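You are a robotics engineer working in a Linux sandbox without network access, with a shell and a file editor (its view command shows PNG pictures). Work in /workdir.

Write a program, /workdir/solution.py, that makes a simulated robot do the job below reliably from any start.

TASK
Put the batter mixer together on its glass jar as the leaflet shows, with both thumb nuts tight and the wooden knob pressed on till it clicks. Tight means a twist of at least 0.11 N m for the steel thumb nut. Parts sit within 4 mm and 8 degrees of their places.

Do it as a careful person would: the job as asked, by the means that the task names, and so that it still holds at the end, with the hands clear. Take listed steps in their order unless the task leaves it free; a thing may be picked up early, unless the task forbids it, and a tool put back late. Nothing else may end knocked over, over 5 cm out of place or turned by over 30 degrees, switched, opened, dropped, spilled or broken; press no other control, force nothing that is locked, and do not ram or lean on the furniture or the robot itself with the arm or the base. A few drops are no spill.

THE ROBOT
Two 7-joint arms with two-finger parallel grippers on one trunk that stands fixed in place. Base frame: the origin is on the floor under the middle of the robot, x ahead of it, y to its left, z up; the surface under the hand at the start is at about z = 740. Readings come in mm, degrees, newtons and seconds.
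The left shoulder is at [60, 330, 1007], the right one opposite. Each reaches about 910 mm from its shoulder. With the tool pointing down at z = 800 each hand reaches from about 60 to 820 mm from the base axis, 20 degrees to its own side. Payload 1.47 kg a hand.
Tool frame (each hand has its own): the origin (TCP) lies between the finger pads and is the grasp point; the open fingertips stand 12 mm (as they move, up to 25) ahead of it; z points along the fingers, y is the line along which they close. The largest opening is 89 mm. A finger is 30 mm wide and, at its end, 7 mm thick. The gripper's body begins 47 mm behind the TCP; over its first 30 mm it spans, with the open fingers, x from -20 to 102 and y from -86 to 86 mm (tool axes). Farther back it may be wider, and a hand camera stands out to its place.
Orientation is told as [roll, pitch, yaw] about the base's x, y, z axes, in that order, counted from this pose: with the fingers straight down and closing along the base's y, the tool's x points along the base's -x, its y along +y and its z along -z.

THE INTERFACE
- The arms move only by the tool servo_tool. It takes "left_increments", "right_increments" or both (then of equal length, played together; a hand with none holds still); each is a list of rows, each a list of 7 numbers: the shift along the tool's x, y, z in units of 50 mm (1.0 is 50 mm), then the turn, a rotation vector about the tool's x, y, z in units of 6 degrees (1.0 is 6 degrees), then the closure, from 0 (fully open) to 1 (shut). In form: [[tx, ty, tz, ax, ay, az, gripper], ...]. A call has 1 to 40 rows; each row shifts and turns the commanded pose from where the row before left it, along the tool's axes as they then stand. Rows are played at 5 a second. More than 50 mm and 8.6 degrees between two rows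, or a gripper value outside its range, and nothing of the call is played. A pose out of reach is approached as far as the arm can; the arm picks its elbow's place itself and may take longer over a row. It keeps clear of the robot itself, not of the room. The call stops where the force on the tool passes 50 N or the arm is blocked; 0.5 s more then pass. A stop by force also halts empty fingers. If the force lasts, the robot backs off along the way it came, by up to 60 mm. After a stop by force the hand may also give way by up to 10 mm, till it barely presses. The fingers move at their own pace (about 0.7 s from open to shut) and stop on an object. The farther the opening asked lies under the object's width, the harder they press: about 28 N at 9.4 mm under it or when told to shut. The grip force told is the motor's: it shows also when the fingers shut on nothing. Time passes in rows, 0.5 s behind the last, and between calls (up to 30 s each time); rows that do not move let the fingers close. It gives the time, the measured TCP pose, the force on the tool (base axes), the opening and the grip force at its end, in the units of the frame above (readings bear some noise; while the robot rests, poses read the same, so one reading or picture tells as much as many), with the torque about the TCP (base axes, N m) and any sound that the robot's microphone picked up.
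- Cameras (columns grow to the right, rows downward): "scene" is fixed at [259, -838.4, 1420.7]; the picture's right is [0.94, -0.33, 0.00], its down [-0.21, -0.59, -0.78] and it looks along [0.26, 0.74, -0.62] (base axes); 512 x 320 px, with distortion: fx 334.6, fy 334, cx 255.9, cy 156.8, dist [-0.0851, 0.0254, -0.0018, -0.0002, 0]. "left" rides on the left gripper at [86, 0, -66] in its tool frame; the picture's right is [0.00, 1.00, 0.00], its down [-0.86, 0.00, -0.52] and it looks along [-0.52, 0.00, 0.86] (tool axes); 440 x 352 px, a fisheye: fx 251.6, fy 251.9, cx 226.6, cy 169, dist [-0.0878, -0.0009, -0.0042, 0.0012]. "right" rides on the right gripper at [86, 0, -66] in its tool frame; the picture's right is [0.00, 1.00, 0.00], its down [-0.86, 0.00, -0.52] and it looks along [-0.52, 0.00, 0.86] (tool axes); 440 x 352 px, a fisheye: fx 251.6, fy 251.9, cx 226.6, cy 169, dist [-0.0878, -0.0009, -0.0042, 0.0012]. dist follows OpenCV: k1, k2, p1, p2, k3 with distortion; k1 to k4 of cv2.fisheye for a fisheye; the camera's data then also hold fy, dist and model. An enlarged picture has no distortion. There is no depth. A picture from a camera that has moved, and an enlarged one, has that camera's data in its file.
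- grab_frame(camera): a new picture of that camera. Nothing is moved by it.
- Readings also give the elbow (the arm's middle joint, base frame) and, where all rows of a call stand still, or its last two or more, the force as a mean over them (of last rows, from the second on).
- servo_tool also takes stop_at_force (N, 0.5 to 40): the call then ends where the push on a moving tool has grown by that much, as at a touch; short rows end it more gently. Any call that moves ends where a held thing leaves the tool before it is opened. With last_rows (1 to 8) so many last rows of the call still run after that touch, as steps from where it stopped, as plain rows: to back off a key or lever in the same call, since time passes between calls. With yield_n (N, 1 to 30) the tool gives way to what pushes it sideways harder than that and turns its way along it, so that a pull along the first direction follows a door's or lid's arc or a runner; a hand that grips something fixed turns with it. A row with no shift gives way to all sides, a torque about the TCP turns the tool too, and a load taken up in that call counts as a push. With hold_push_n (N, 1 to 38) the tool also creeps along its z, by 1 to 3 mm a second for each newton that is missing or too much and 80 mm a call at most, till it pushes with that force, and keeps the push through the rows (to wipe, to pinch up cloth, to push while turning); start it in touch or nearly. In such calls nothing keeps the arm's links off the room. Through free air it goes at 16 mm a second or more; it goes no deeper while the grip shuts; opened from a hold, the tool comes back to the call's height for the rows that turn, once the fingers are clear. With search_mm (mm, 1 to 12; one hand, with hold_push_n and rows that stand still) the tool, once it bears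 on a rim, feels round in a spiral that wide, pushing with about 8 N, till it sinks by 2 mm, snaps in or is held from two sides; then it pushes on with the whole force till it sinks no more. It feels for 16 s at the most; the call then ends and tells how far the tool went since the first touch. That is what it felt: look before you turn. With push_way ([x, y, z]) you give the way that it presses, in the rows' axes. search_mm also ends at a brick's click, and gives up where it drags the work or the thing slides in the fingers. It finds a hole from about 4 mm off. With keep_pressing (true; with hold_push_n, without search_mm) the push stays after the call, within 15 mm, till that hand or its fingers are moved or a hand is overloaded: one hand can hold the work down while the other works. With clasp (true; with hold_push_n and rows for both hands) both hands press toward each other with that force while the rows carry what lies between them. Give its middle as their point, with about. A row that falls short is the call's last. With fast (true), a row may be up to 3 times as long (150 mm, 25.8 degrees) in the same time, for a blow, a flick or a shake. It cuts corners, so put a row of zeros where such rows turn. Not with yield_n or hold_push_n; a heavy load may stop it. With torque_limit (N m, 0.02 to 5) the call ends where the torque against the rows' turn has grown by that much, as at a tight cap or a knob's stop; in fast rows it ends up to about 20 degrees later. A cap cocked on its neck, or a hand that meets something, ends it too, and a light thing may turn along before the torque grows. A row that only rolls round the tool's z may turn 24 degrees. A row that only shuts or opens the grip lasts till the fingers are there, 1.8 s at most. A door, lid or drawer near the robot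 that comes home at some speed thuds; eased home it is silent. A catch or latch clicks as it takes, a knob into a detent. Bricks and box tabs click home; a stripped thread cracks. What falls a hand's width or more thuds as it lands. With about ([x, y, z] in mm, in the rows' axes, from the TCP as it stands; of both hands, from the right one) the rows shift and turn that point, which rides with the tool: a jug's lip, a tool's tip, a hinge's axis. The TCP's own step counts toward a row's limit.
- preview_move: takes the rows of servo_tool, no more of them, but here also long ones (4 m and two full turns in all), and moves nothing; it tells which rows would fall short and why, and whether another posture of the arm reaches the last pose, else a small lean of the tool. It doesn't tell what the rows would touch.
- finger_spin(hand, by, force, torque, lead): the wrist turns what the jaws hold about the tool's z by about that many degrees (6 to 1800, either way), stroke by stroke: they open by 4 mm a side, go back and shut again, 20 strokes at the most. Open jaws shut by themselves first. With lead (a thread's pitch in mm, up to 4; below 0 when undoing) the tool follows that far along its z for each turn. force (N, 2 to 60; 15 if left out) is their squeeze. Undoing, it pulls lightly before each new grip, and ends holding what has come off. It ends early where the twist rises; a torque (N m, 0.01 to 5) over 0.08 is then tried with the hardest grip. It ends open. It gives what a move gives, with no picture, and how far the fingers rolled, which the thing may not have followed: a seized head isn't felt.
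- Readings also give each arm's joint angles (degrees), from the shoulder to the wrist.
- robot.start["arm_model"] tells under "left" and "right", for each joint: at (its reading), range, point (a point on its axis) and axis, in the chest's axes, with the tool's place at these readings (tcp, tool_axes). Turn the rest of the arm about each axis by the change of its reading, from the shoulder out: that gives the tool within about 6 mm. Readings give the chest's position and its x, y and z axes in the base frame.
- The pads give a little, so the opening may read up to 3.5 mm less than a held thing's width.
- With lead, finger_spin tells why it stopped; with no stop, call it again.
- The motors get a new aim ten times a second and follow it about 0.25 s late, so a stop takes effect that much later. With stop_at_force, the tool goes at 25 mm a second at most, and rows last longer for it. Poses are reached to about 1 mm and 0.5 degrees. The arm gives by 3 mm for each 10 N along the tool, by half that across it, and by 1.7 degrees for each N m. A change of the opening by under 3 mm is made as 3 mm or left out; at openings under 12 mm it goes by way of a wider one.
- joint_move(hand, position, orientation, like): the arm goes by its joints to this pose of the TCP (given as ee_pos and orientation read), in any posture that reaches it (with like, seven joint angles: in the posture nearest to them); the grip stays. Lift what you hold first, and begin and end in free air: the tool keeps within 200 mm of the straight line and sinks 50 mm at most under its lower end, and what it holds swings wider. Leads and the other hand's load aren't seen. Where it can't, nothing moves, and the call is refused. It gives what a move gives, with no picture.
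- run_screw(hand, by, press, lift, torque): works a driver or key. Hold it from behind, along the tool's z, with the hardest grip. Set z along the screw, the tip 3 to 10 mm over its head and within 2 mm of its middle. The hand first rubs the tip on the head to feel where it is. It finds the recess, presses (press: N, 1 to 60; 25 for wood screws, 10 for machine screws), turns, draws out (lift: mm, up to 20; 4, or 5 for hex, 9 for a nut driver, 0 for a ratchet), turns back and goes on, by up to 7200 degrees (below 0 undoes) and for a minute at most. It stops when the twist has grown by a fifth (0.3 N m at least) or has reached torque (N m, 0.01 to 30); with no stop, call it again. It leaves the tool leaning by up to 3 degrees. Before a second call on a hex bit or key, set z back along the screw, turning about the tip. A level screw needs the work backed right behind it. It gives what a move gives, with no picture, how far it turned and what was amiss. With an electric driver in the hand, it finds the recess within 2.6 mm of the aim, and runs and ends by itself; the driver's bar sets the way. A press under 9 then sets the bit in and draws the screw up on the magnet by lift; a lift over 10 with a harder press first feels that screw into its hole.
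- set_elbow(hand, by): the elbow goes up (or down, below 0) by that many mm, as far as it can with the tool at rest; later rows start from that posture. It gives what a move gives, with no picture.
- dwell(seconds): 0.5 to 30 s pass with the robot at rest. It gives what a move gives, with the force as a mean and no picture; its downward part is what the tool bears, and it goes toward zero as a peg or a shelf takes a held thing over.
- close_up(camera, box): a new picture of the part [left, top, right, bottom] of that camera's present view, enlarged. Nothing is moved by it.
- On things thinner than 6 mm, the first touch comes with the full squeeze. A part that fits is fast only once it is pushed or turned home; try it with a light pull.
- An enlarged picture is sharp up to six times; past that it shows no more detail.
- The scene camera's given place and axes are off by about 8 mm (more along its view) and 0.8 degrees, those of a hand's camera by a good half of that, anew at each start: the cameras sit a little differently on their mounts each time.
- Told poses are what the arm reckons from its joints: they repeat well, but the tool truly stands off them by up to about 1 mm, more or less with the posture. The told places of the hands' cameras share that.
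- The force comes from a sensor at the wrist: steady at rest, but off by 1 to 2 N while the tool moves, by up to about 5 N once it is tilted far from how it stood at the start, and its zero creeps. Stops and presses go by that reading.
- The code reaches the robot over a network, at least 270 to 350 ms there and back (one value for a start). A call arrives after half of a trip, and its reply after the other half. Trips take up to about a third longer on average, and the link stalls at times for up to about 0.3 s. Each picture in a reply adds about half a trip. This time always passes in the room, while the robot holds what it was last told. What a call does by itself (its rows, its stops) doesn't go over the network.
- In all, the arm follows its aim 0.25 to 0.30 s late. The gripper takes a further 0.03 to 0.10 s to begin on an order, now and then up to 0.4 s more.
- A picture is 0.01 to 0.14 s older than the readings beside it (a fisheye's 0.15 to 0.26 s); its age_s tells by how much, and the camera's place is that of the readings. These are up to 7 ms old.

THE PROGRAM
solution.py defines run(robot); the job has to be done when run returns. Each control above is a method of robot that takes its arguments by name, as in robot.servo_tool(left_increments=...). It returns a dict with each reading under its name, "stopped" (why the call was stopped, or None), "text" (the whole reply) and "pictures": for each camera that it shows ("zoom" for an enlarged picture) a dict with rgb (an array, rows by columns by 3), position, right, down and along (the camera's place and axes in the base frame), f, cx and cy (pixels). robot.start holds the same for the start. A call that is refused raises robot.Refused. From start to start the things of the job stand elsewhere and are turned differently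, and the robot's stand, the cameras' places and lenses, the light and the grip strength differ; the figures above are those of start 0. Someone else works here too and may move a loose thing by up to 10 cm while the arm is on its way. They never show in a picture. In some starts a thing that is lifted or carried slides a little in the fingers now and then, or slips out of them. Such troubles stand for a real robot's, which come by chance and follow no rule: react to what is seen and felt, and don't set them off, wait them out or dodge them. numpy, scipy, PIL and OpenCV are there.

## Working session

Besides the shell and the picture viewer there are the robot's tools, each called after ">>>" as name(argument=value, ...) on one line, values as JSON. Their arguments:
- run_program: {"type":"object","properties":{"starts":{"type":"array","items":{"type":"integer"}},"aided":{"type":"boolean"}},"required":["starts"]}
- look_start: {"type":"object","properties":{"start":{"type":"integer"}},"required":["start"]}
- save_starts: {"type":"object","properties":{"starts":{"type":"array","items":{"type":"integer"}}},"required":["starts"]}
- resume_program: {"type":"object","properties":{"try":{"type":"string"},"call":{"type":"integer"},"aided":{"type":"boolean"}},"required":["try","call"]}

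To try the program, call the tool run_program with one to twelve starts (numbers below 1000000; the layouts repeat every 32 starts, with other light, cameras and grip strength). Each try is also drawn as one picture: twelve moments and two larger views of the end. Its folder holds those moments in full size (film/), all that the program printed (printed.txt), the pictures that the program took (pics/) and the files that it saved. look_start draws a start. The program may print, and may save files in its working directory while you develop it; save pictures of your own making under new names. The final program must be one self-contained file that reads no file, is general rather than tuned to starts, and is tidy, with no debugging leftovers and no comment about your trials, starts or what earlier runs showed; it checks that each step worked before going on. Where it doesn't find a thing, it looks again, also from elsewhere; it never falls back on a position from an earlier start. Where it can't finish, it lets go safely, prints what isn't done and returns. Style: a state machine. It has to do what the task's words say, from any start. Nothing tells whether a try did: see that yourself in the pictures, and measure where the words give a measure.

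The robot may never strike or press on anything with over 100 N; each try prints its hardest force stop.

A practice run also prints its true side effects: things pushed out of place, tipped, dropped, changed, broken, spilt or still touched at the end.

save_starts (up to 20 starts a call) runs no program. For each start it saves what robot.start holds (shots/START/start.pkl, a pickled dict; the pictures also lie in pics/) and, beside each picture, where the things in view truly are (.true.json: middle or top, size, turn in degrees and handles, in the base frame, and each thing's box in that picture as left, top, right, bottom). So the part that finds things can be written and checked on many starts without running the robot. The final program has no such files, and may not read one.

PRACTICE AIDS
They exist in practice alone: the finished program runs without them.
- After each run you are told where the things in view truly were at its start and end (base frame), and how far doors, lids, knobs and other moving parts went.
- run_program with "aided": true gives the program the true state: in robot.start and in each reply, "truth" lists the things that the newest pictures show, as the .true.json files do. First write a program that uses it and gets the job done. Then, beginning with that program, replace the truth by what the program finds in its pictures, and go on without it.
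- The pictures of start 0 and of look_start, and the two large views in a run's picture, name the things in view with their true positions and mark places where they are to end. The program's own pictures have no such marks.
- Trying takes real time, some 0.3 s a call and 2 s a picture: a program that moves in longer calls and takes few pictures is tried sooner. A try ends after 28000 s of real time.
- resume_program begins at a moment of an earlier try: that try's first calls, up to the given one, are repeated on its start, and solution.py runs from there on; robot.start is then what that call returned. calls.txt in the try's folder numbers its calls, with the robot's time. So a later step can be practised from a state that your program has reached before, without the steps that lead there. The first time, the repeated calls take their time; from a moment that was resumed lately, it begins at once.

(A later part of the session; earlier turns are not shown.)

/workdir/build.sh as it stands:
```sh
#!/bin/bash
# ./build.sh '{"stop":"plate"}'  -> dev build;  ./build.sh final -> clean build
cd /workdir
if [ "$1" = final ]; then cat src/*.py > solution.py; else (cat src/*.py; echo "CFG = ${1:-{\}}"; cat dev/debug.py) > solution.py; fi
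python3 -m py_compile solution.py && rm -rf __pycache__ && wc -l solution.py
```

```bash
cd /workdir; for s in 117 115 111 106; do echo "=== $s"; grep -n "square_up" runs/051_start$s/log.txt; grep -E "locate_base.*bridged|^== .*(thumb nut|crank)" runs/051_start$s/log.txt | cut -c1-170 | head -40; done
```

```text
=== 117
285:== #504 t=1325 real=2017 thumb nut 1: square_up
331:== #602 t=1681 real=2792 thumb nut 2: square_up
== #424 t=1003 real=1077 thumb nut 1: choose
== #424 t=1003 real=1077 thumb nut 1: find
== #429 t=1020 real=1091 thumb nut 1: plan
== #429 t=1020 real=1096 thumb nut 1: gauge
  fit96 locate_base r bridged plate a=0.78 core [465.92  21.66 867.71] tilt 0.2 yaw -87.0 d [-0.21  0.42  0.2 ] r [-0.18 -0.01  0.09]
== #433 t=1038 real=1110 thumb nut 1: plan
== #433 t=1038 real=1112 thumb nut 1: pick
== #443 t=1062 real=1132 thumb nut 1: fit
== #455 t=1087 real=1165 thumb nut 1: check
  fit101 locate_base r bridged plate a=0.80 core [465.83  21.46 867.75] tilt 0.3 yaw -87.2 d [ 0.2  -0.11  0.04] r [-0.05 -0.17 -0.18]
== #462 t=1094 real=1172 thumb nut 1: tighten
== #496 t=1312 real=2003 thumb nut 1: check
  fit106 locate_base l bridged plate a=0.74 core [465.56  21.42 867.36] tilt 0.4 yaw -87.2 d [ 0.03 -0.26 -0.39] r [-0.14  0.12 -0.01]
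== #504 t=1325 real=2017 thumb nut 1: square_up
== #514 t=1354 real=2040 thumb nut 1: check
  fit108 locate_base r bridged plate a=0.75 core [465.14  21.74 867.46] tilt 0.3 yaw -90.6 d [-0.35 -0.41  0.1 ] r [ 0.07  0.1  -3.43]
== #521 t=1361 real=2048 thumb nut 2: choose
== #521 t=1361 real=2048 thumb nut 2: find
== #528 t=1376 real=2062 thumb nut 2: plan
== #528 t=1376 real=2067 thumb nut 2: gauge
  fit111 locate_base r bridged plate a=0.76 core [465.04  21.83 867.62] tilt 0.3 yaw -90.5 d [-0.09 -0.1   0.16] r [0.02 0.03 0.06]
== #532 t=1391 real=2078 thumb nut 2: plan
== #532 t=1391 real=2080 thumb nut 2: pick
== #542 t=1414 real=2104 thumb nut 2: fit
== #554 t=1438 real=2140 thumb nut 2: check
  fit116 locate_base r bridged plate a=0.77 core [465.35  21.7  867.43] tilt 0.5 yaw -90.3 d [ 0.12  0.31 -0.19] r [-0.2  -0.01  0.21]
== #561 t=1445 real=2148 thumb nut 2: tighten
== #594 t=1669 real=2779 thumb nut 2: check
  fit121 locate_base r bridged plate a=0.76 core [465.6   21.05 867.3 ] tilt 0.4 yaw -91.4 d [ 0.66  0.26 -0.12] r [ 0.08 -0.09 -1.02]
== #602 t=1681 real=2792 thumb nut 2: square_up
== #611 t=1704 real=2811 thumb nut 2: check
  fit123 locate_base r bridged plate a=0.77 core [465.71  21.06 867.48] tilt 0.4 yaw -89.8 d [-0.01  0.11  0.18] r [ 0.08 -0.16  1.6 ]
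== #618 t=1711 real=2819 crank: choose
== #618 t=1711 real=2819 crank: find
== #625 t=1724 real=2832 crank: plan
== #625 t=1724 real=2833 crank: gauge
  fit126 locate_base l bridged plate a=0.70 core [465.58  20.49 867.55] tilt 0.2 yaw -89.9 d [ 0.57 -0.13  0.07] r [ 0.11  0.15 -0.16]
== #633 t=1744 real=2848 crank: plan
== #633 t=1744 real=2848 crank: pick
== #643 t=1763 real=2863 crank: fit
=== 115
304:== #578 t=1663 real=2647 thumb nut 2: square_up
== #417 t=1010 real=1062 thumb nut 1: choose
== #417 t=1010 real=1062 thumb nut 1: find
== #421 t=1020 real=1071 thumb nut 1: plan
== #421 t=1020 real=1078 thumb nut 1: gauge
  fit96 locate_base r bridged plate a=0.67 core [566.5   19.66 868.06] tilt 0.7 yaw -90.6 d [0.17 0.37 0.26] r [-0.72 -0.05 -0.16]
== #425 t=1036 real=1089 thumb nut 1: plan
== #425 t=1036 real=1091 thumb nut 1: pick
== #435 t=1058 real=1108 thumb nut 1: fit
== #447 t=1085 real=1145 thumb nut 1: check
  fit101 locate_base r bridged plate a=0.72 core [566.65  19.65 867.94] tilt 0.4 yaw -91.1 d [ 0.01  0.16 -0.12] r [ 0.26  0.06 -0.51]
== #454 t=1092 real=1152 thumb nut 1: tighten
== #491 t=1322 real=1893 thumb nut 1: check
  fit106 locate_base l bridged plate a=0.72 core [567.25  21.22 867.37] tilt 0.8 yaw -90.3 d [-1.58  0.57 -0.56] r [-0.33 -0.08  0.79]
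== #499 t=1335 real=1908 thumb nut 2: choose
== #499 t=1335 real=1908 thumb nut 2: find
== #505 t=1353 real=1923 thumb nut 2: plan
== #505 t=1353 real=1927 thumb nut 2: gauge
  fit109 locate_base r bridged plate a=0.70 core [566.37  20.9  867.75] tilt 0.6 yaw -90.2 d [ 0.33 -0.89  0.36] r [ 0.23 -0.01  0.09]
== #509 t=1368 real=1939 thumb nut 2: plan
== #509 t=1368 real=1941 thumb nut 2: pick
== #519 t=1391 real=1963 thumb nut 2: fit
== #530 t=1415 real=2000 thumb nut 2: check
  fit114 locate_base r bridged plate a=0.67 core [567.16  20.92 867.9 ] tilt 0.6 yaw -90.3 d [-0.03  0.79  0.16] r [-0.02 -0.14 -0.05]
== #537 t=1423 real=2009 thumb nut 2: tighten
== #570 t=1650 real=2635 thumb nut 2: check
  fit119 locate_base r bridged plate a=0.68 core [567.4   19.75 868.14] tilt 0.5 yaw -92.0 d [1.17 0.25 0.23] r [ 0.07  0.02 -1.71]
== #578 t=1663 real=2647 thumb nut 2: square_up
== #588 t=1694 real=2671 thumb nut 2: check
  fit121 locate_base l bridged plate a=0.78 core [567.16  20.34 867.69] tilt 0.7 yaw -90.6 d [-0.59 -0.26 -0.45] r [-0.19  0.17  1.41]
== #597 t=1705 real=2681 crank: choose
== #597 t=1705 real=2681 crank: find
== #603 t=1720 real=2694 crank: plan
== #603 t=1720 real=2696 crank: gauge
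  fit124 locate_base l bridged plate a=0.72 core [567.22  20.09 867.33] tilt 0.6 yaw -90.6 d [ 0.25  0.07 -0.36] r [ 0.1   0.14 -0.03]
== #611 t=1743 real=2714 crank: plan
== #611 t=1743 real=2714 crank: pick
== #621 t=1765 real=2733 crank: fit
== #633 t=1792 real=2769 crank: check
  fit130 locate_base l bridged plate a=0.72 core [566.71  20.34 867.29] tilt 0.6 yaw -90.6 d [-0.25 -0.51 -0.04] r [-0.04 -0.1   0.06]
  fit140 locate_base l bridged plate a=0.72 core [566.73  20.08 867.48] tilt 0.6 yaw -90.6 d [0.26 0.02 0.19] r [-0.03  0.02 -0.03]
=== 111
== #540 t=1337 real=1369 thumb nut 1: choose
== #540 t=1337 real=1369 thumb nut 1: find
== #544 t=1347 real=1378 thumb nut 1: plan
== #544 t=1347 real=1383 thumb nut 1: gauge
  fit108 locate_base r bridged plate a=0.65 core [564.86 -28.86 868.61] tilt 0.3 yaw -90.0 d [-0.23 -0.    0.26] r [-0.36 -0.05 -0.33]
== #548 t=1362 real=1394 thumb nut 1: plan
== #548 t=1362 real=1396 thumb nut 1: pick
== #558 t=1384 real=1413 thumb nut 1: fit
== #570 t=1411 real=1450 thumb nut 1: check
  fit113 locate_base r bridged plate a=0.63 core [565.46 -28.6  868.36] tilt 0.3 yaw -90.2 d [-0.26  0.6  -0.25] r [-0.03 -0.26 -0.18]
== #577 t=1419 real=1459 thumb nut 1: tighten
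== #616 t=1651 real=2212 thumb nut 1: check
  fit118 locate_base l bridged plate a=0.76 core [565.95 -27.41 868.03] tilt 0.5 yaw -88.9 d [-1.19  0.49 -0.32] r [-0.18  0.14  1.22]
== #624 t=1664 real=2225 thumb nut 2: choose
== #624 t=1664 real=2225 thumb nut 2: find
== #630 t=1682 real=2241 thumb nut 2: plan
== #630 t=1682 real=2244 thumb nut 2: gauge
  fit121 locate_base r bridged plate a=0.69 core [564.93 -28.06 868.3 ] tilt 0.4 yaw -89.0 d [ 0.63 -1.03  0.27] r [ 0.11  0.03 -0.04]
== #634 t=1698 real=2256 thumb nut 2: plan
== #634 t=1698 real=2259 thumb nut 2: pick
== #644 t=1721 real=2278 thumb nut 2: fit
== #656 t=1747 real=2311 thumb nut 2: check
  fit126 locate_base r bridged plate a=0.71 core [565.45 -28.7  867.91] tilt 0.5 yaw -88.5 d [ 0.64  0.52 -0.38] r [-0.08 -0.08  0.47]
== #663 t=1756 real=2319 thumb nut 2: tighten
== #701 t=1988 real=2997 thumb nut 2: check
  fit131 locate_base r bridged plate a=0.68 core [565.25 -29.82 868.35] tilt 0.4 yaw -90.6 d [ 1.12 -0.23  0.44] r [ 0.12  0.16 -2.03]
== #709 t=2001 real=3009 crank: choose
== #709 t=2001 real=3009 crank: find
== #713 t=2010 real=3020 crank: plan
== #713 t=2010 real=3022 crank: gauge
  fit134 locate_base l bridged plate a=0.73 core [566.48 -28.98 868.1 ] tilt 0.4 yaw -90.4 d [-0.86  1.23 -0.24] r [-0.05 -0.1   0.15]
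== #721 t=2032 real=3039 crank: plan
== #721 t=2032 real=3040 crank: pick
== #731 t=2053 real=3057 crank: fit
== #743 t=2078 real=3089 crank: check
  fit140 locate_base l bridged plate a=0.72 core [566.14 -28.87 868.07] tilt 0.5 yaw -90.4 d [-0.1  -0.35 -0.04] r [-0.11  0.08 -0.  ]
  fit146 locate_base r bridged plate a=0.64 core [565.59 -29.63 868.41] tilt 0.3 yaw -90.3 d [ 0.76 -0.55  0.34] r [ 0.22 -0.28  0.12]
  fit154 locate_base r bridged plate a=0.72 core [565.46 -29.83 868.53] tilt 0.5 yaw -90.5 d [ 0.2  -0.12  0.11] r [-0.14  0.31 -0.19]
  fit159 locate_base r bridged plate a=0.68 core [567.34 -29.26 868.63] tilt 0.5 yaw -90.9 d [-0.59  1.87  0.12] r [-0.05  0.11 -0.39]
=== 106
== #436 t=1037 real=1087 thumb nut 1: choose
== #436 t=1037 real=1087 thumb nut 1: find
== #440 t=1047 real=1096 thumb nut 1: plan
== #440 t=1047 real=1100 thumb nut 1: gauge
  fit97 locate_base r bridged plate a=0.68 core [615.73  70.15 867.9 ] tilt 0.3 yaw -89.5 d [-0.11 -0.02 -0.11] r [0.25 0.1  0.11]
== #447 t=1069 real=1116 thumb nut 1: plan
== #447 t=1069 real=1117 thumb nut 1: pick
== #457 t=1088 real=1134 thumb nut 1: fit
== #468 t=1112 real=1165 thumb nut 1: check
  fit102 locate_base r bridged plate a=0.72 core [615.4   69.67 867.94] tilt 0.4 yaw -89.3 d [ 0.48 -0.34  0.05] r [0.05 0.   0.27]
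== #478 t=1129 real=1179 thumb nut 1: tighten
== #513 t=1350 real=1920 thumb nut 1: check
  fit107 locate_base l bridged plate a=0.65 core [616.05  70.2  868.13] tilt 0.3 yaw -89.0 d [-0.52  0.66  0.18] r [-0.06  0.05  0.28]
== #521 t=1364 real=1936 thumb nut 2: choose
== #521 t=1364 real=1936 thumb nut 2: find
== #527 t=1383 real=1953 thumb nut 2: plan
== #527 t=1383 real=1957 thumb nut 2: gauge
  fit110 locate_base r bridged plate a=0.72 core [616.12  70.31 867.82] tilt 0.5 yaw -88.7 d [-0.11  0.07 -0.32] r [0.12 0.07 0.26]
== #533 t=1405 real=1974 thumb nut 2: plan
== #533 t=1405 real=1976 thumb nut 2: pick
== #543 t=1426 real=1994 thumb nut 2: fit
== #554 t=1450 real=2031 thumb nut 2: check
  fit115 locate_base r bridged plate a=0.78 core [615.54  69.7  867.86] tilt 0.4 yaw -88.9 d [ 0.6  -0.59  0.05] r [-0.04 -0.13 -0.16]
== #561 t=1457 real=2039 thumb nut 2: tighten
== #597 t=1678 real=2742 thumb nut 2: check
  fit120 locate_base r bridged plate a=0.71 core [615.7   68.62 867.81] tilt 0.5 yaw -90.8 d [ 1.08  0.13 -0.05] r [ 0.16  0.   -1.9 ]
== #608 t=1699 real=2762 crank: choose
== #608 t=1699 real=2762 crank: find
== #612 t=1708 real=2772 crank: plan
== #612 t=1708 real=2774 crank: gauge
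  fit123 locate_base l bridged plate a=0.66 core [615.74  68.08 867.91] tilt 0.4 yaw -90.8 d [0.54 0.05 0.09] r [-0.11 -0.02 -0.08]
== #620 t=1728 real=2790 crank: plan
== #620 t=1728 real=2791 crank: pick
== #630 t=1750 real=2809 crank: fit
== #642 t=1776 real=2839 crank: check
  fit129 locate_base l bridged plate a=0.59 core [615.88  68.37 867.52] tilt 0.5 yaw -90.5 d [-0.29  0.13 -0.39] r [0.02 0.04 0.38]
  fit139 locate_base l bridged plate a=0.65 core [615.82  68.74 867.8 ] tilt 0.4 yaw -90.8 d [-0.37 -0.06  0.28] r [-0.07 -0.05 -0.29]
  fit147 locate_base l bridged plate a=0.64 core [615.71  68.84 867.82] tilt 0.3 yaw -90.9 d [-0.1  -0.11  0.02] r [-0.03 -0.13 -0.15]
  fit152 locate_base l bridged plate a=0.63 core [617.07  68.1  867.79] tilt 0.5 yaw -90.3 d [ 0.72  1.37 -0.04] r [0.07 0.28 0.58]
```

View /workdir/runs/051_start111/film.png

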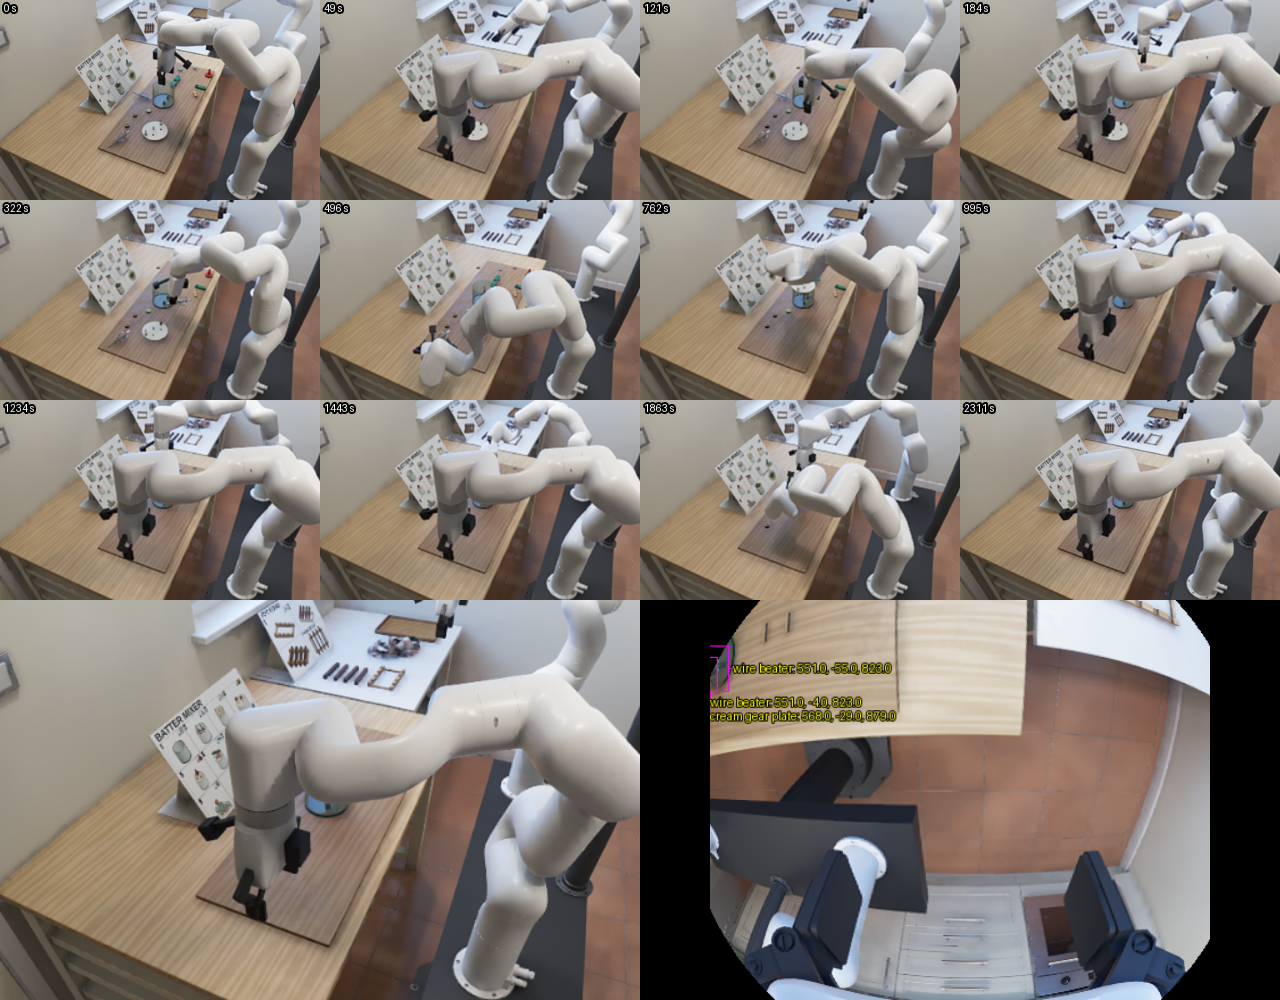

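```bash
cd /workdir; rm -rf /tmp/src_052; cp -r src /tmp/src_052; ./build.sh final; grep -nE "open\(|pickle|CFG|truth|import os|imwrite" solution.py; awk '{if(length($0)>120)print FNR}' solution.py; python3 -m pyflakes solution.py 2>&1 | head; md5sum solution.py
```

```text
2539 solution.py
python3.13: No module named pyflakes
bc09429cbf8b6bc727b29f713537bd8e  solution.py
```

>>> run_program(starts=[119,121,122,123,124,126,127,101])

```text
start 119: the program ran to its end; ended at 2544 s after 912 calls; force stops 0; side effects: none; picture: runs/052_start119/film.png
truly, at the start (base frame, mm): wire beater middle [634.0, 217.0, 756.0], turned -156.0 degrees; wire beater middle [487.0, 328.0, 773.0], turned 89.0 degrees; cream gear plate middle [331.0, 267.0, 775.0], turned -88.0 degrees; small brass gear middle [625.0, -239.0, 751.0], turned -91.0 degrees; small brass gear middle [377.0, -158.0, 758.0], turned 178.0 degrees; large red gear middle [486.0, -231.0, 779.0], turned 1.0 degrees; green bridge middle [470.0, -130.0, 764.0], turned -90.0 degrees; green crank middle [336.0, -78.0, 767.0], turned -59.0 degrees; steel thumb nut middle [281.0, -266.0, 759.0], turned 65.0 degrees; steel thumb nut middle [423.0, -226.0, 759.0], turned -14.0 degrees; wooden crank knob middle [279.0, 28.0, 763.0], turned -114.0 degrees; glass mixer jar middle [465.0, 70.0, 807.0], turned -90.0 degrees; oak parts board middle [445.0, 70.0, 754.0], turned -90.0 degrees
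truly, at the end (base frame, mm): wire beater middle [450.0, 45.0, 823.0], turned 90.0 degrees; wire beater middle [450.0, 96.0, 823.0], turned -180.0 degrees; cream gear plate middle [467.0, 71.0, 879.0], turned -90.0 degrees; small brass gear middle [450.0, 45.0, 874.0], turned -180.0 degrees; small brass gear middle [451.0, 97.0, 874.0], turned 0.0 degrees; large red gear middle [476.0, 71.0, 895.0], turned -2.0 degrees; green bridge middle [476.0, 71.0, 885.0], turned -90.0 degrees; green crank middle [453.0, 72.0, 921.0], turned 178.0 degrees; steel thumb nut middle [475.0, 21.0, 896.0], turned 104.0 degrees; steel thumb nut middle [476.0, 121.0, 896.0], turned -16.0 degrees; wooden crank knob middle [429.0, 73.0, 937.0], turned -48.0 degrees; pot stand frame middle [555.0, -765.0, 749.0], turned -90.0 degrees
beater 1: in place
beater 2: in place
plate: in place
brass gear 1: in place
brass gear 2: the brass gear had to be laid down once more
brass gear 2: in place
red gear: in place
bridge: in place
thumb nut 1: the thumb nut slipped out of the fingers
thumb nut 1: in place
thumb nut 2: in place
crank: in place
knob: in place
The mixer is put together.

start 121: the program ran to its end; ended at 1855 s after 695 calls; force stops 0; side effects: none; picture: runs/052_start121/film.png
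truly, at the start (base frame, mm): wire beater middle [306.0, -133.0, 771.0], turned 178.0 degrees; wire beater middle [518.0, 108.0, 767.0], turned 133.0 degrees; cream gear plate middle [366.0, 187.0, 775.0], turned -147.0 degrees; small brass gear middle [559.0, -339.0, 758.0], turned 140.0 degrees; small brass gear middle [431.0, -299.0, 758.0], turned 84.0 degrees; large red gear middle [429.0, -400.0, 779.0], turned -66.0 degrees; green bridge middle [470.0, -280.0, 764.0], turned -90.0 degrees; green crank middle [318.0, -274.0, 767.0], turned 13.0 degrees; steel thumb nut middle [428.0, -471.0, 759.0], turned 9.0 degrees; steel thumb nut middle [326.0, -404.0, 759.0], turned 104.0 degrees; wooden crank knob middle [614.0, -403.0, 763.0], turned 114.0 degrees; glass mixer jar middle [465.0, -80.0, 807.0], turned -90.0 degrees; oak parts board middle [445.0, -80.0, 754.0], turned -90.0 degrees
truly, at the end (base frame, mm): wire beater middle [451.0, -106.0, 823.0], turned -179.0 degrees; wire beater middle [452.0, -54.0, 823.0], turned 90.0 degrees; cream gear plate middle [468.0, -80.0, 879.0], turned -91.0 degrees; small brass gear middle [452.0, -53.0, 874.0], turned 180.0 degrees; small brass gear middle [451.0, -105.0, 874.0], turned 91.0 degrees; large red gear middle [477.0, -80.0, 895.0], turned -2.0 degrees; green bridge middle [478.0, -80.0, 885.0], turned -91.0 degrees; green crank middle [454.0, -80.0, 920.0], turned 178.0 degrees; steel thumb nut middle [478.0, -31.0, 896.0], turned -66.0 degrees; steel thumb nut middle [476.0, -130.0, 896.0], turned 102.0 degrees; wooden crank knob middle [430.0, -79.0, 936.0], turned -35.0 degrees
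beater 1: in place
beater 2: in place
plate: in place
brass gear 1: in place
brass gear 2: in place
red gear: in place
bridge: in place
thumb nut 1: in place
thumb nut 2: in place
crank: in place
knob: in place
The mixer is put together.

start 122: the program ran to its end; ended at 2016 s after 759 calls; force stops 0; side effects: none; picture: runs/052_start122/film.png
truly, at the start (base frame, mm): wire beater middle [529.0, 188.0, 771.0], turned -64.0 degrees; wire beater middle [578.0, 415.0, 771.0], turned 52.0 degrees; cream gear plate middle [358.0, 266.0, 775.0], turned -146.0 degrees; small brass gear middle [463.0, -152.0, 758.0], turned -31.0 degrees; small brass gear middle [648.0, -4.0, 758.0], turned -150.0 degrees; large red gear middle [508.0, -343.0, 779.0], turned -174.0 degrees; green bridge middle [520.0, -130.0, 764.0], turned -90.0 degrees; green crank middle [563.0, -102.0, 767.0], turned -90.0 degrees; steel thumb nut middle [343.0, -266.0, 759.0], turned -153.0 degrees; steel thumb nut middle [592.0, -282.0, 759.0], turned -91.0 degrees; wooden crank knob middle [699.0, -146.0, 752.0], turned 4.0 degrees; glass mixer jar middle [515.0, 70.0, 807.0], turned -90.0 degrees; oak parts board middle [495.0, 70.0, 754.0], turned -90.0 degrees; leaflet middle [798.0, 153.0, 873.0], turned -90.0 degrees
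truly, at the end (base frame, mm): wire beater middle [500.0, 44.0, 823.0], turned 1.0 degrees; wire beater middle [501.0, 96.0, 823.0], turned 179.0 degrees; cream gear plate middle [517.0, 71.0, 879.0], turned -91.0 degrees; small brass gear middle [501.0, 45.0, 874.0], turned -89.0 degrees; small brass gear middle [502.0, 97.0, 874.0], turned 179.0 degrees; large red gear middle [527.0, 71.0, 895.0], turned 179.0 degrees; green bridge middle [527.0, 71.0, 885.0], turned 89.0 degrees; green crank middle [503.0, 71.0, 920.0], turned 179.0 degrees; steel thumb nut middle [526.0, 21.0, 896.0], turned -107.0 degrees; steel thumb nut middle [527.0, 121.0, 896.0], turned -106.0 degrees; wooden crank knob middle [480.0, 72.0, 936.0], turned 33.0 degrees
beater 1: in place
beater 2: in place
plate: in place
brass gear 1: in place
brass gear 2: in place
red gear: in place
bridge: in place
thumb nut 1: in place
thumb nut 2: in place
crank: in place
knob: no grasp reaches the knob
knob: no grasp reaches the knob
knob: the knob was hemmed in and had to be pushed aside
knob: in place
The mixer is put together.

start 123: the program ran to its end; ended at 2061 s after 742 calls; force stops 0; side effects: none; picture: runs/052_start123/film.png
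truly, at the start (base frame, mm): wire beater middle [624.0, 397.0, 771.0], turned 163.0 degrees; wire beater middle [683.0, 325.0, 767.0], turned -53.0 degrees; cream gear plate middle [434.0, 383.0, 775.0], turned -55.0 degrees; small brass gear middle [668.0, 33.0, 758.0], turned -148.0 degrees; small brass gear middle [366.0, -205.0, 751.0], turned -91.0 degrees; large red gear middle [564.0, -332.0, 779.0], turned -150.0 degrees; green bridge middle [570.0, -130.0, 764.0], turned -90.0 degrees; green crank middle [537.0, 261.0, 767.0], turned 6.0 degrees; steel thumb nut middle [448.0, -241.0, 759.0], turned 10.0 degrees; steel thumb nut middle [456.0, -323.0, 759.0], turned 39.0 degrees; wooden crank knob middle [425.0, -148.0, 764.0], turned 47.0 degrees; glass mixer jar middle [565.0, 70.0, 807.0], turned -90.0 degrees; oak parts board middle [545.0, 70.0, 754.0], turned -90.0 degrees
truly, at the end (base frame, mm): wire beater middle [550.0, 44.0, 823.0], turned 90.0 degrees; wire beater middle [549.0, 96.0, 823.0], turned 89.0 degrees; cream gear plate middle [566.0, 70.0, 879.0], turned -90.0 degrees; small brass gear middle [549.0, 96.0, 874.0], turned 89.0 degrees; small brass gear middle [549.0, 44.0, 874.0], turned 89.0 degrees; large red gear middle [575.0, 70.0, 895.0], turned -89.0 degrees; green bridge middle [575.0, 70.0, 885.0], turned 90.0 degrees; green crank middle [551.0, 69.0, 921.0], turned -179.0 degrees; steel thumb nut middle [575.0, 20.0, 896.0], turned -108.0 degrees; steel thumb nut middle [574.0, 120.0, 896.0], turned 73.0 degrees; wooden crank knob middle [528.0, 68.0, 937.0], turned 92.0 degrees
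beater 1: in place
beater 2: in place
plate: in place
brass gear 1: in place
brass gear 2: in place
red gear: in place
bridge: in place
thumb nut 1: in place
thumb nut 2: in place
crank: in place
knob: in place
The mixer is put together.

start 124: the program ran to its end; ended at 2146 s after 789 calls; force stops 0; side effects: none; picture: runs/052_start124/film.png
truly, at the start (base frame, mm): wire beater middle [370.0, -100.0, 771.0], turned 156.0 degrees; wire beater middle [538.0, 209.0, 771.0], turned -36.0 degrees; cream gear plate middle [358.0, 234.0, 775.0], turned 114.0 degrees; small brass gear middle [578.0, -142.0, 758.0], turned -170.0 degrees; small brass gear middle [632.0, -129.0, 758.0], turned -122.0 degrees; large red gear middle [616.0, -373.0, 779.0], turned 78.0 degrees; green bridge middle [520.0, -230.0, 764.0], turned -90.0 degrees; green crank middle [310.0, -231.0, 762.0], turned -106.0 degrees; steel thumb nut middle [405.0, -380.0, 759.0], turned 28.0 degrees; steel thumb nut middle [530.0, -448.0, 759.0], turned 66.0 degrees; wooden crank knob middle [483.0, -181.0, 764.0], turned -19.0 degrees; glass mixer jar middle [515.0, -30.0, 807.0], turned -90.0 degrees; oak parts board middle [495.0, -30.0, 754.0], turned -90.0 degrees; leaflet middle [809.0, 53.0, 873.0], turned -94.0 degrees
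truly, at the end (base frame, mm): wire beater middle [501.0, -5.0, 823.0], turned 90.0 degrees; wire beater middle [500.0, -57.0, 823.0], turned 90.0 degrees; cream gear plate middle [517.0, -31.0, 879.0], turned -91.0 degrees; small brass gear middle [502.0, -4.0, 874.0], turned 91.0 degrees; small brass gear middle [501.0, -57.0, 874.0], turned -91.0 degrees; large red gear middle [526.0, -31.0, 895.0], turned 179.0 degrees; green bridge middle [527.0, -31.0, 885.0], turned 88.0 degrees; green crank middle [503.0, -30.0, 921.0], turned 179.0 degrees; steel thumb nut middle [527.0, 19.0, 896.0], turned -48.0 degrees; steel thumb nut middle [525.0, -81.0, 896.0], turned 132.0 degrees; wooden crank knob middle [479.0, -30.0, 937.0], turned -34.0 degrees
beater 1: in place
beater 2: in place
plate: in place
brass gear 1: in place
brass gear 2: in place
red gear: the red gear slipped out of the fingers
red gear: in place
bridge: in place
thumb nut 1: in place
thumb nut 2: in place
crank: in place
knob: in place
The mixer is put together.

start 126: the program ran to its end; ended at 2346 s after 863 calls; force stops 0; side effects: none; picture: runs/052_start126/film.png
truly, at the start (base frame, mm): wire beater middle [641.0, 105.0, 767.0], turned -66.0 degrees; wire beater middle [566.0, 173.0, 767.0], turned -83.0 degrees; cream gear plate middle [501.0, 349.0, 775.0], turned 69.0 degrees; small brass gear middle [381.0, -50.0, 758.0], turned 151.0 degrees; small brass gear middle [708.0, -149.0, 758.0], turned -36.0 degrees; large red gear middle [688.0, -296.0, 779.0], turned 151.0 degrees; green bridge middle [570.0, -180.0, 764.0], turned -90.0 degrees; green crank middle [490.0, -233.0, 767.0], turned 18.0 degrees; steel thumb nut middle [612.0, -382.0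, 759.0], turned 2.0 degrees; steel thumb nut middle [541.0, -344.0, 759.0], turned 64.0 degrees; wooden crank knob middle [363.0, -241.0, 752.0], turned -149.0 degrees; glass mixer jar middle [565.0, 20.0, 807.0], turned -90.0 degrees; oak parts board middle [545.0, 20.0, 754.0], turned -90.0 degrees
truly, at the end (base frame, mm): wire beater middle [551.0, 47.0, 823.0], turned -89.0 degrees; wire beater middle [550.0, -6.0, 823.0], turned 90.0 degrees; cream gear plate middle [567.0, 21.0, 879.0], turned -90.0 degrees; small brass gear middle [551.0, 47.0, 874.0], turned -87.0 degrees; small brass gear middle [551.0, -5.0, 874.0], turned -89.0 degrees; large red gear middle [577.0, 21.0, 895.0], turned 177.0 degrees; green bridge middle [577.0, 22.0, 885.0], turned 90.0 degrees; green crank middle [553.0, 23.0, 920.0], turned 177.0 degrees; steel thumb nut middle [577.0, 71.0, 896.0], turned 72.0 degrees; steel thumb nut middle [576.0, -29.0, 896.0], turned 74.0 degrees; wooden crank knob middle [530.0, 24.0, 936.0], turned 68.0 degrees
beater 1: the beater slipped out of the fingers
beater 1: the beater does not go on
beater 1: in place
beater 2: in place
plate: in place
brass gear 1: in place
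brass gear 2: in place
red gear: in place
bridge: in place
thumb nut 1: in place
thumb nut 2: in place
crank: in place
knob: in place
The mixer is put together.

start 127: the program ran to its end; ended at 2176 s after 837 calls; force stops 0; side effects: none; picture: runs/052_start127/film.png
truly, at the start (base frame, mm): wire beater middle [721.0, 142.0, 760.0], turned -20.0 degrees; wire beater middle [688.0, 298.0, 770.0], turned 89.0 degrees; cream gear plate middle [521.0, 223.0, 775.0], turned -96.0 degrees; small brass gear middle [725.0, -96.0, 752.0], turned 148.0 degrees; small brass gear middle [663.0, 71.0, 758.0], turned -162.0 degrees; large red gear middle [467.0, -339.0, 779.0], turned -62.0 degrees; green bridge middle [570.0, -130.0, 764.0], turned -90.0 degrees; green crank middle [696.0, -31.0, 767.0], turned 3.0 degrees; steel thumb nut middle [626.0, -339.0, 759.0], turned -87.0 degrees; steel thumb nut middle [579.0, -311.0, 759.0], turned -55.0 degrees; wooden crank knob middle [668.0, -87.0, 764.0], turned 140.0 degrees; glass mixer jar middle [565.0, 70.0, 807.0], turned -90.0 degrees; oak parts board middle [545.0, 70.0, 754.0], turned -90.0 degrees
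truly, at the end (base frame, mm): wire beater middle [551.0, 96.0, 823.0], turned 90.0 degrees; wire beater middle [551.0, 44.0, 823.0], turned 0.0 degrees; cream gear plate middle [567.0, 70.0, 879.0], turned -90.0 degrees; small brass gear middle [552.0, 44.0, 874.0], turned -91.0 degrees; small brass gear middle [552.0, 96.0, 874.0], turned 0.0 degrees; large red gear middle [577.0, 70.0, 895.0], turned 89.0 degrees; green bridge middle [577.0, 70.0, 885.0], turned 90.0 degrees; green crank middle [553.0, 70.0, 921.0], turned 179.0 degrees; steel thumb nut middle [577.0, 20.0, 896.0], turned -46.0 degrees; steel thumb nut middle [576.0, 120.0, 896.0], turned -9.0 degrees; wooden crank knob middle [530.0, 70.0, 937.0], turned -33.0 degrees
beater 1: in place
beater 2: in place
plate: in place
brass gear 1: in place
brass gear 2: in place
red gear: in place
bridge: in place
thumb nut 1: in place
thumb nut 2: the thumb nut is not where it seemed to be
thumb nut 2: in place
crank: in place
knob: in place
The mixer is put together.

start 101: the program ran to its end; ended at 1977 s after 727 calls; force stops 0; side effects: none; picture: runs/052_start101/film.png
truly, at the start (base frame, mm): wire beater middle [676.0, 221.0, 759.0], turned 164.0 degrees; wire beater middle [667.0, 296.0, 767.0], turned 98.0 degrees; cream gear plate middle [479.0, 246.0, 775.0], turned -56.0 degrees; small brass gear middle [677.0, -6.0, 746.0], turned -67.0 degrees; small brass gear middle [652.0, 113.0, 758.0], turned -97.0 degrees; large red gear middle [491.0, -373.0, 779.0], turned 54.0 degrees; green bridge middle [520.0, -180.0, 764.0], turned -90.0 degrees; green crank middle [675.0, -263.0, 764.0], turned 42.0 degrees; steel thumb nut middle [604.0, -267.0, 759.0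], turned -121.0 degrees; steel thumb nut middle [607.0, -338.0, 759.0], turned 36.0 degrees; wooden crank knob middle [642.0, -87.0, 764.0], turned -60.0 degrees; glass mixer jar middle [515.0, 20.0, 807.0], turned -90.0 degrees; oak parts board middle [495.0, 20.0, 754.0], turned -90.0 degrees
truly, at the end (base frame, mm): wire beater middle [501.0, -7.0, 823.0], turned 91.0 degrees; wire beater middle [502.0, 46.0, 823.0], turned 90.0 degrees; cream gear plate middle [518.0, 20.0, 879.0], turned -91.0 degrees; small brass gear middle [503.0, 46.0, 874.0], turned -1.0 degrees; small brass gear middle [501.0, -6.0, 874.0], turned -90.0 degrees; large red gear middle [528.0, 20.0, 895.0], turned 90.0 degrees; green bridge middle [528.0, 20.0, 885.0], turned 89.0 degrees; green crank middle [504.0, 20.0, 920.0], turned -180.0 degrees; steel thumb nut middle [528.0, 69.0, 896.0], turned -77.0 degrees; steel thumb nut middle [526.0, -31.0, 896.0], turned 43.0 degrees; wooden crank knob middle [480.0, 20.0, 936.0], turned 88.0 degrees
beater 1: in place
beater 2: in place
plate: in place
brass gear 1: in place
brass gear 2: in place
red gear: in place
bridge: in place
thumb nut 1: in place
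thumb nut 2: in place
crank: in place
knob: in place
The mixer is put together.
```

```bash
cd /workdir; ls runs/052_start119 runs/052_start119/film; ls runs/052_start119/pics | tail -8; for s in 119 121 122 123 124 126 127 101; do echo "== $s"; grep -n "finger_spin" runs/052_start$s/calls.txt | cut -c1-220 | tail -12; done | head -60
```

```text
runs/052_start119:
calls.txt
film
film.png
pics
printed.txt
solution.py

runs/052_start119/film:
00_0s.png
01_49s.png
02_134s.png
03_223s.png
04_379s.png
05_597s.png
06_911s.png
07_1132s.png
08_1397s.png
09_1720s.png
10_2153s.png
11_2544s.png
973_zoom.json
973_zoom.png
975_zoom.json
975_zoom.png
976_zoom.json
976_zoom.png
977_zoom.json
977_zoom.png
== 119
660:660 1719.5 s finger_spin
665:665 1776.4 s finger_spin
670:670 1837.3 s finger_spin
760:760 2096.5 s finger_spin
765:765 2153.2 s finger_spin
770:770 2214.2 s finger_spin
== 121
470:470 1123.2 s finger_spin
475:475 1178.3 s finger_spin
480:480 1239.2 s finger_spin
554:554 1454.6 s finger_spin
559:559 1509.1 s finger_spin
564:564 1568.8 s finger_spin
== 122
477:477 1171.0 s finger_spin
482:482 1225.9 s finger_spin
487:487 1286.5 s finger_spin
562:562 1505.8 s finger_spin
567:567 1560.8 s finger_spin
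572:572 1620.3 s finger_spin
== 123
515:515 1302.6 s finger_spin
520:520 1358.7 s finger_spin
525:525 1419.0 s finger_spin
603:603 1643.7 s finger_spin
608:608 1707.8 s finger_spin
613:613 1761.3 s finger_spin
== 124
529:529 1312.2 s finger_spin
534:534 1368.1 s finger_spin
539:539 1428.2 s finger_spin
624:624 1666.1 s finger_spin
629:629 1722.6 s finger_spin
634:634 1775.3 s finger_spin
== 126
620:620 1536.6 s finger_spin
625:625 1601.1 s finger_spin
630:630 1653.7 s finger_spin
705:705 1879.3 s finger_spin
710:710 1935.0 s finger_spin
715:715 1996.7 s finger_spin
== 127
551:551 1326.8 s finger_spin
556:556 1381.5 s finger_spin
561:561 1442.6 s finger_spin
679:679 1746.2 s finger_spin
684:684 1809.3 s finger_spin
689:689 1861.7 s finger_spin
== 101
491:491 1221.6 s finger_spin
496:496 1276.7 s finger_spin
500:500 1334.8 s finger_spin
583:583 1567.2 s finger_spin
588:588 1622.6 s finger_spin
593:593 1682.4 s finger_spin
```

```bash
cd /workdir; cat > /tmp/endsheet.py <<'E'
import sys,glob,os,cv2,numpy as np
runs=sorted(glob.glob(f'/workdir/runs/{sys.argv[1]}_start*'))
ims=[]
for r in runs:
    ps=sorted(glob.glob(r+'/pics/*_zoom.png'),key=lambda p:int(os.path.basename(p).split('_')[0]))
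    im=cv2.imread(ps[-3]); h,w=im.shape[:2]; s=380/max(h,w); im=cv2.resize(im,None,fx=s,fy=s,interpolation=cv2.INTER_AREA)
    c=np.zeros((380,380,3),np.uint8); c[:im.shape[0],:im.shape[1]]=im[:380,:380]
    cv2.putText(c,r.split('start')[1],(5,22),0,0.7,(0,255,255),2); ims.append(c)
while len(ims)%4: ims.append(np.zeros_like(ims[0]))
cv2.imwrite(f'/tmp/end_{sys.argv[1]}.png',np.vstack([np.hstack(ims[i:i+4]) for i in range(0,len(ims),4)]))
E
python3 /tmp/endsheet.py 052
```

```text
(no output)
```

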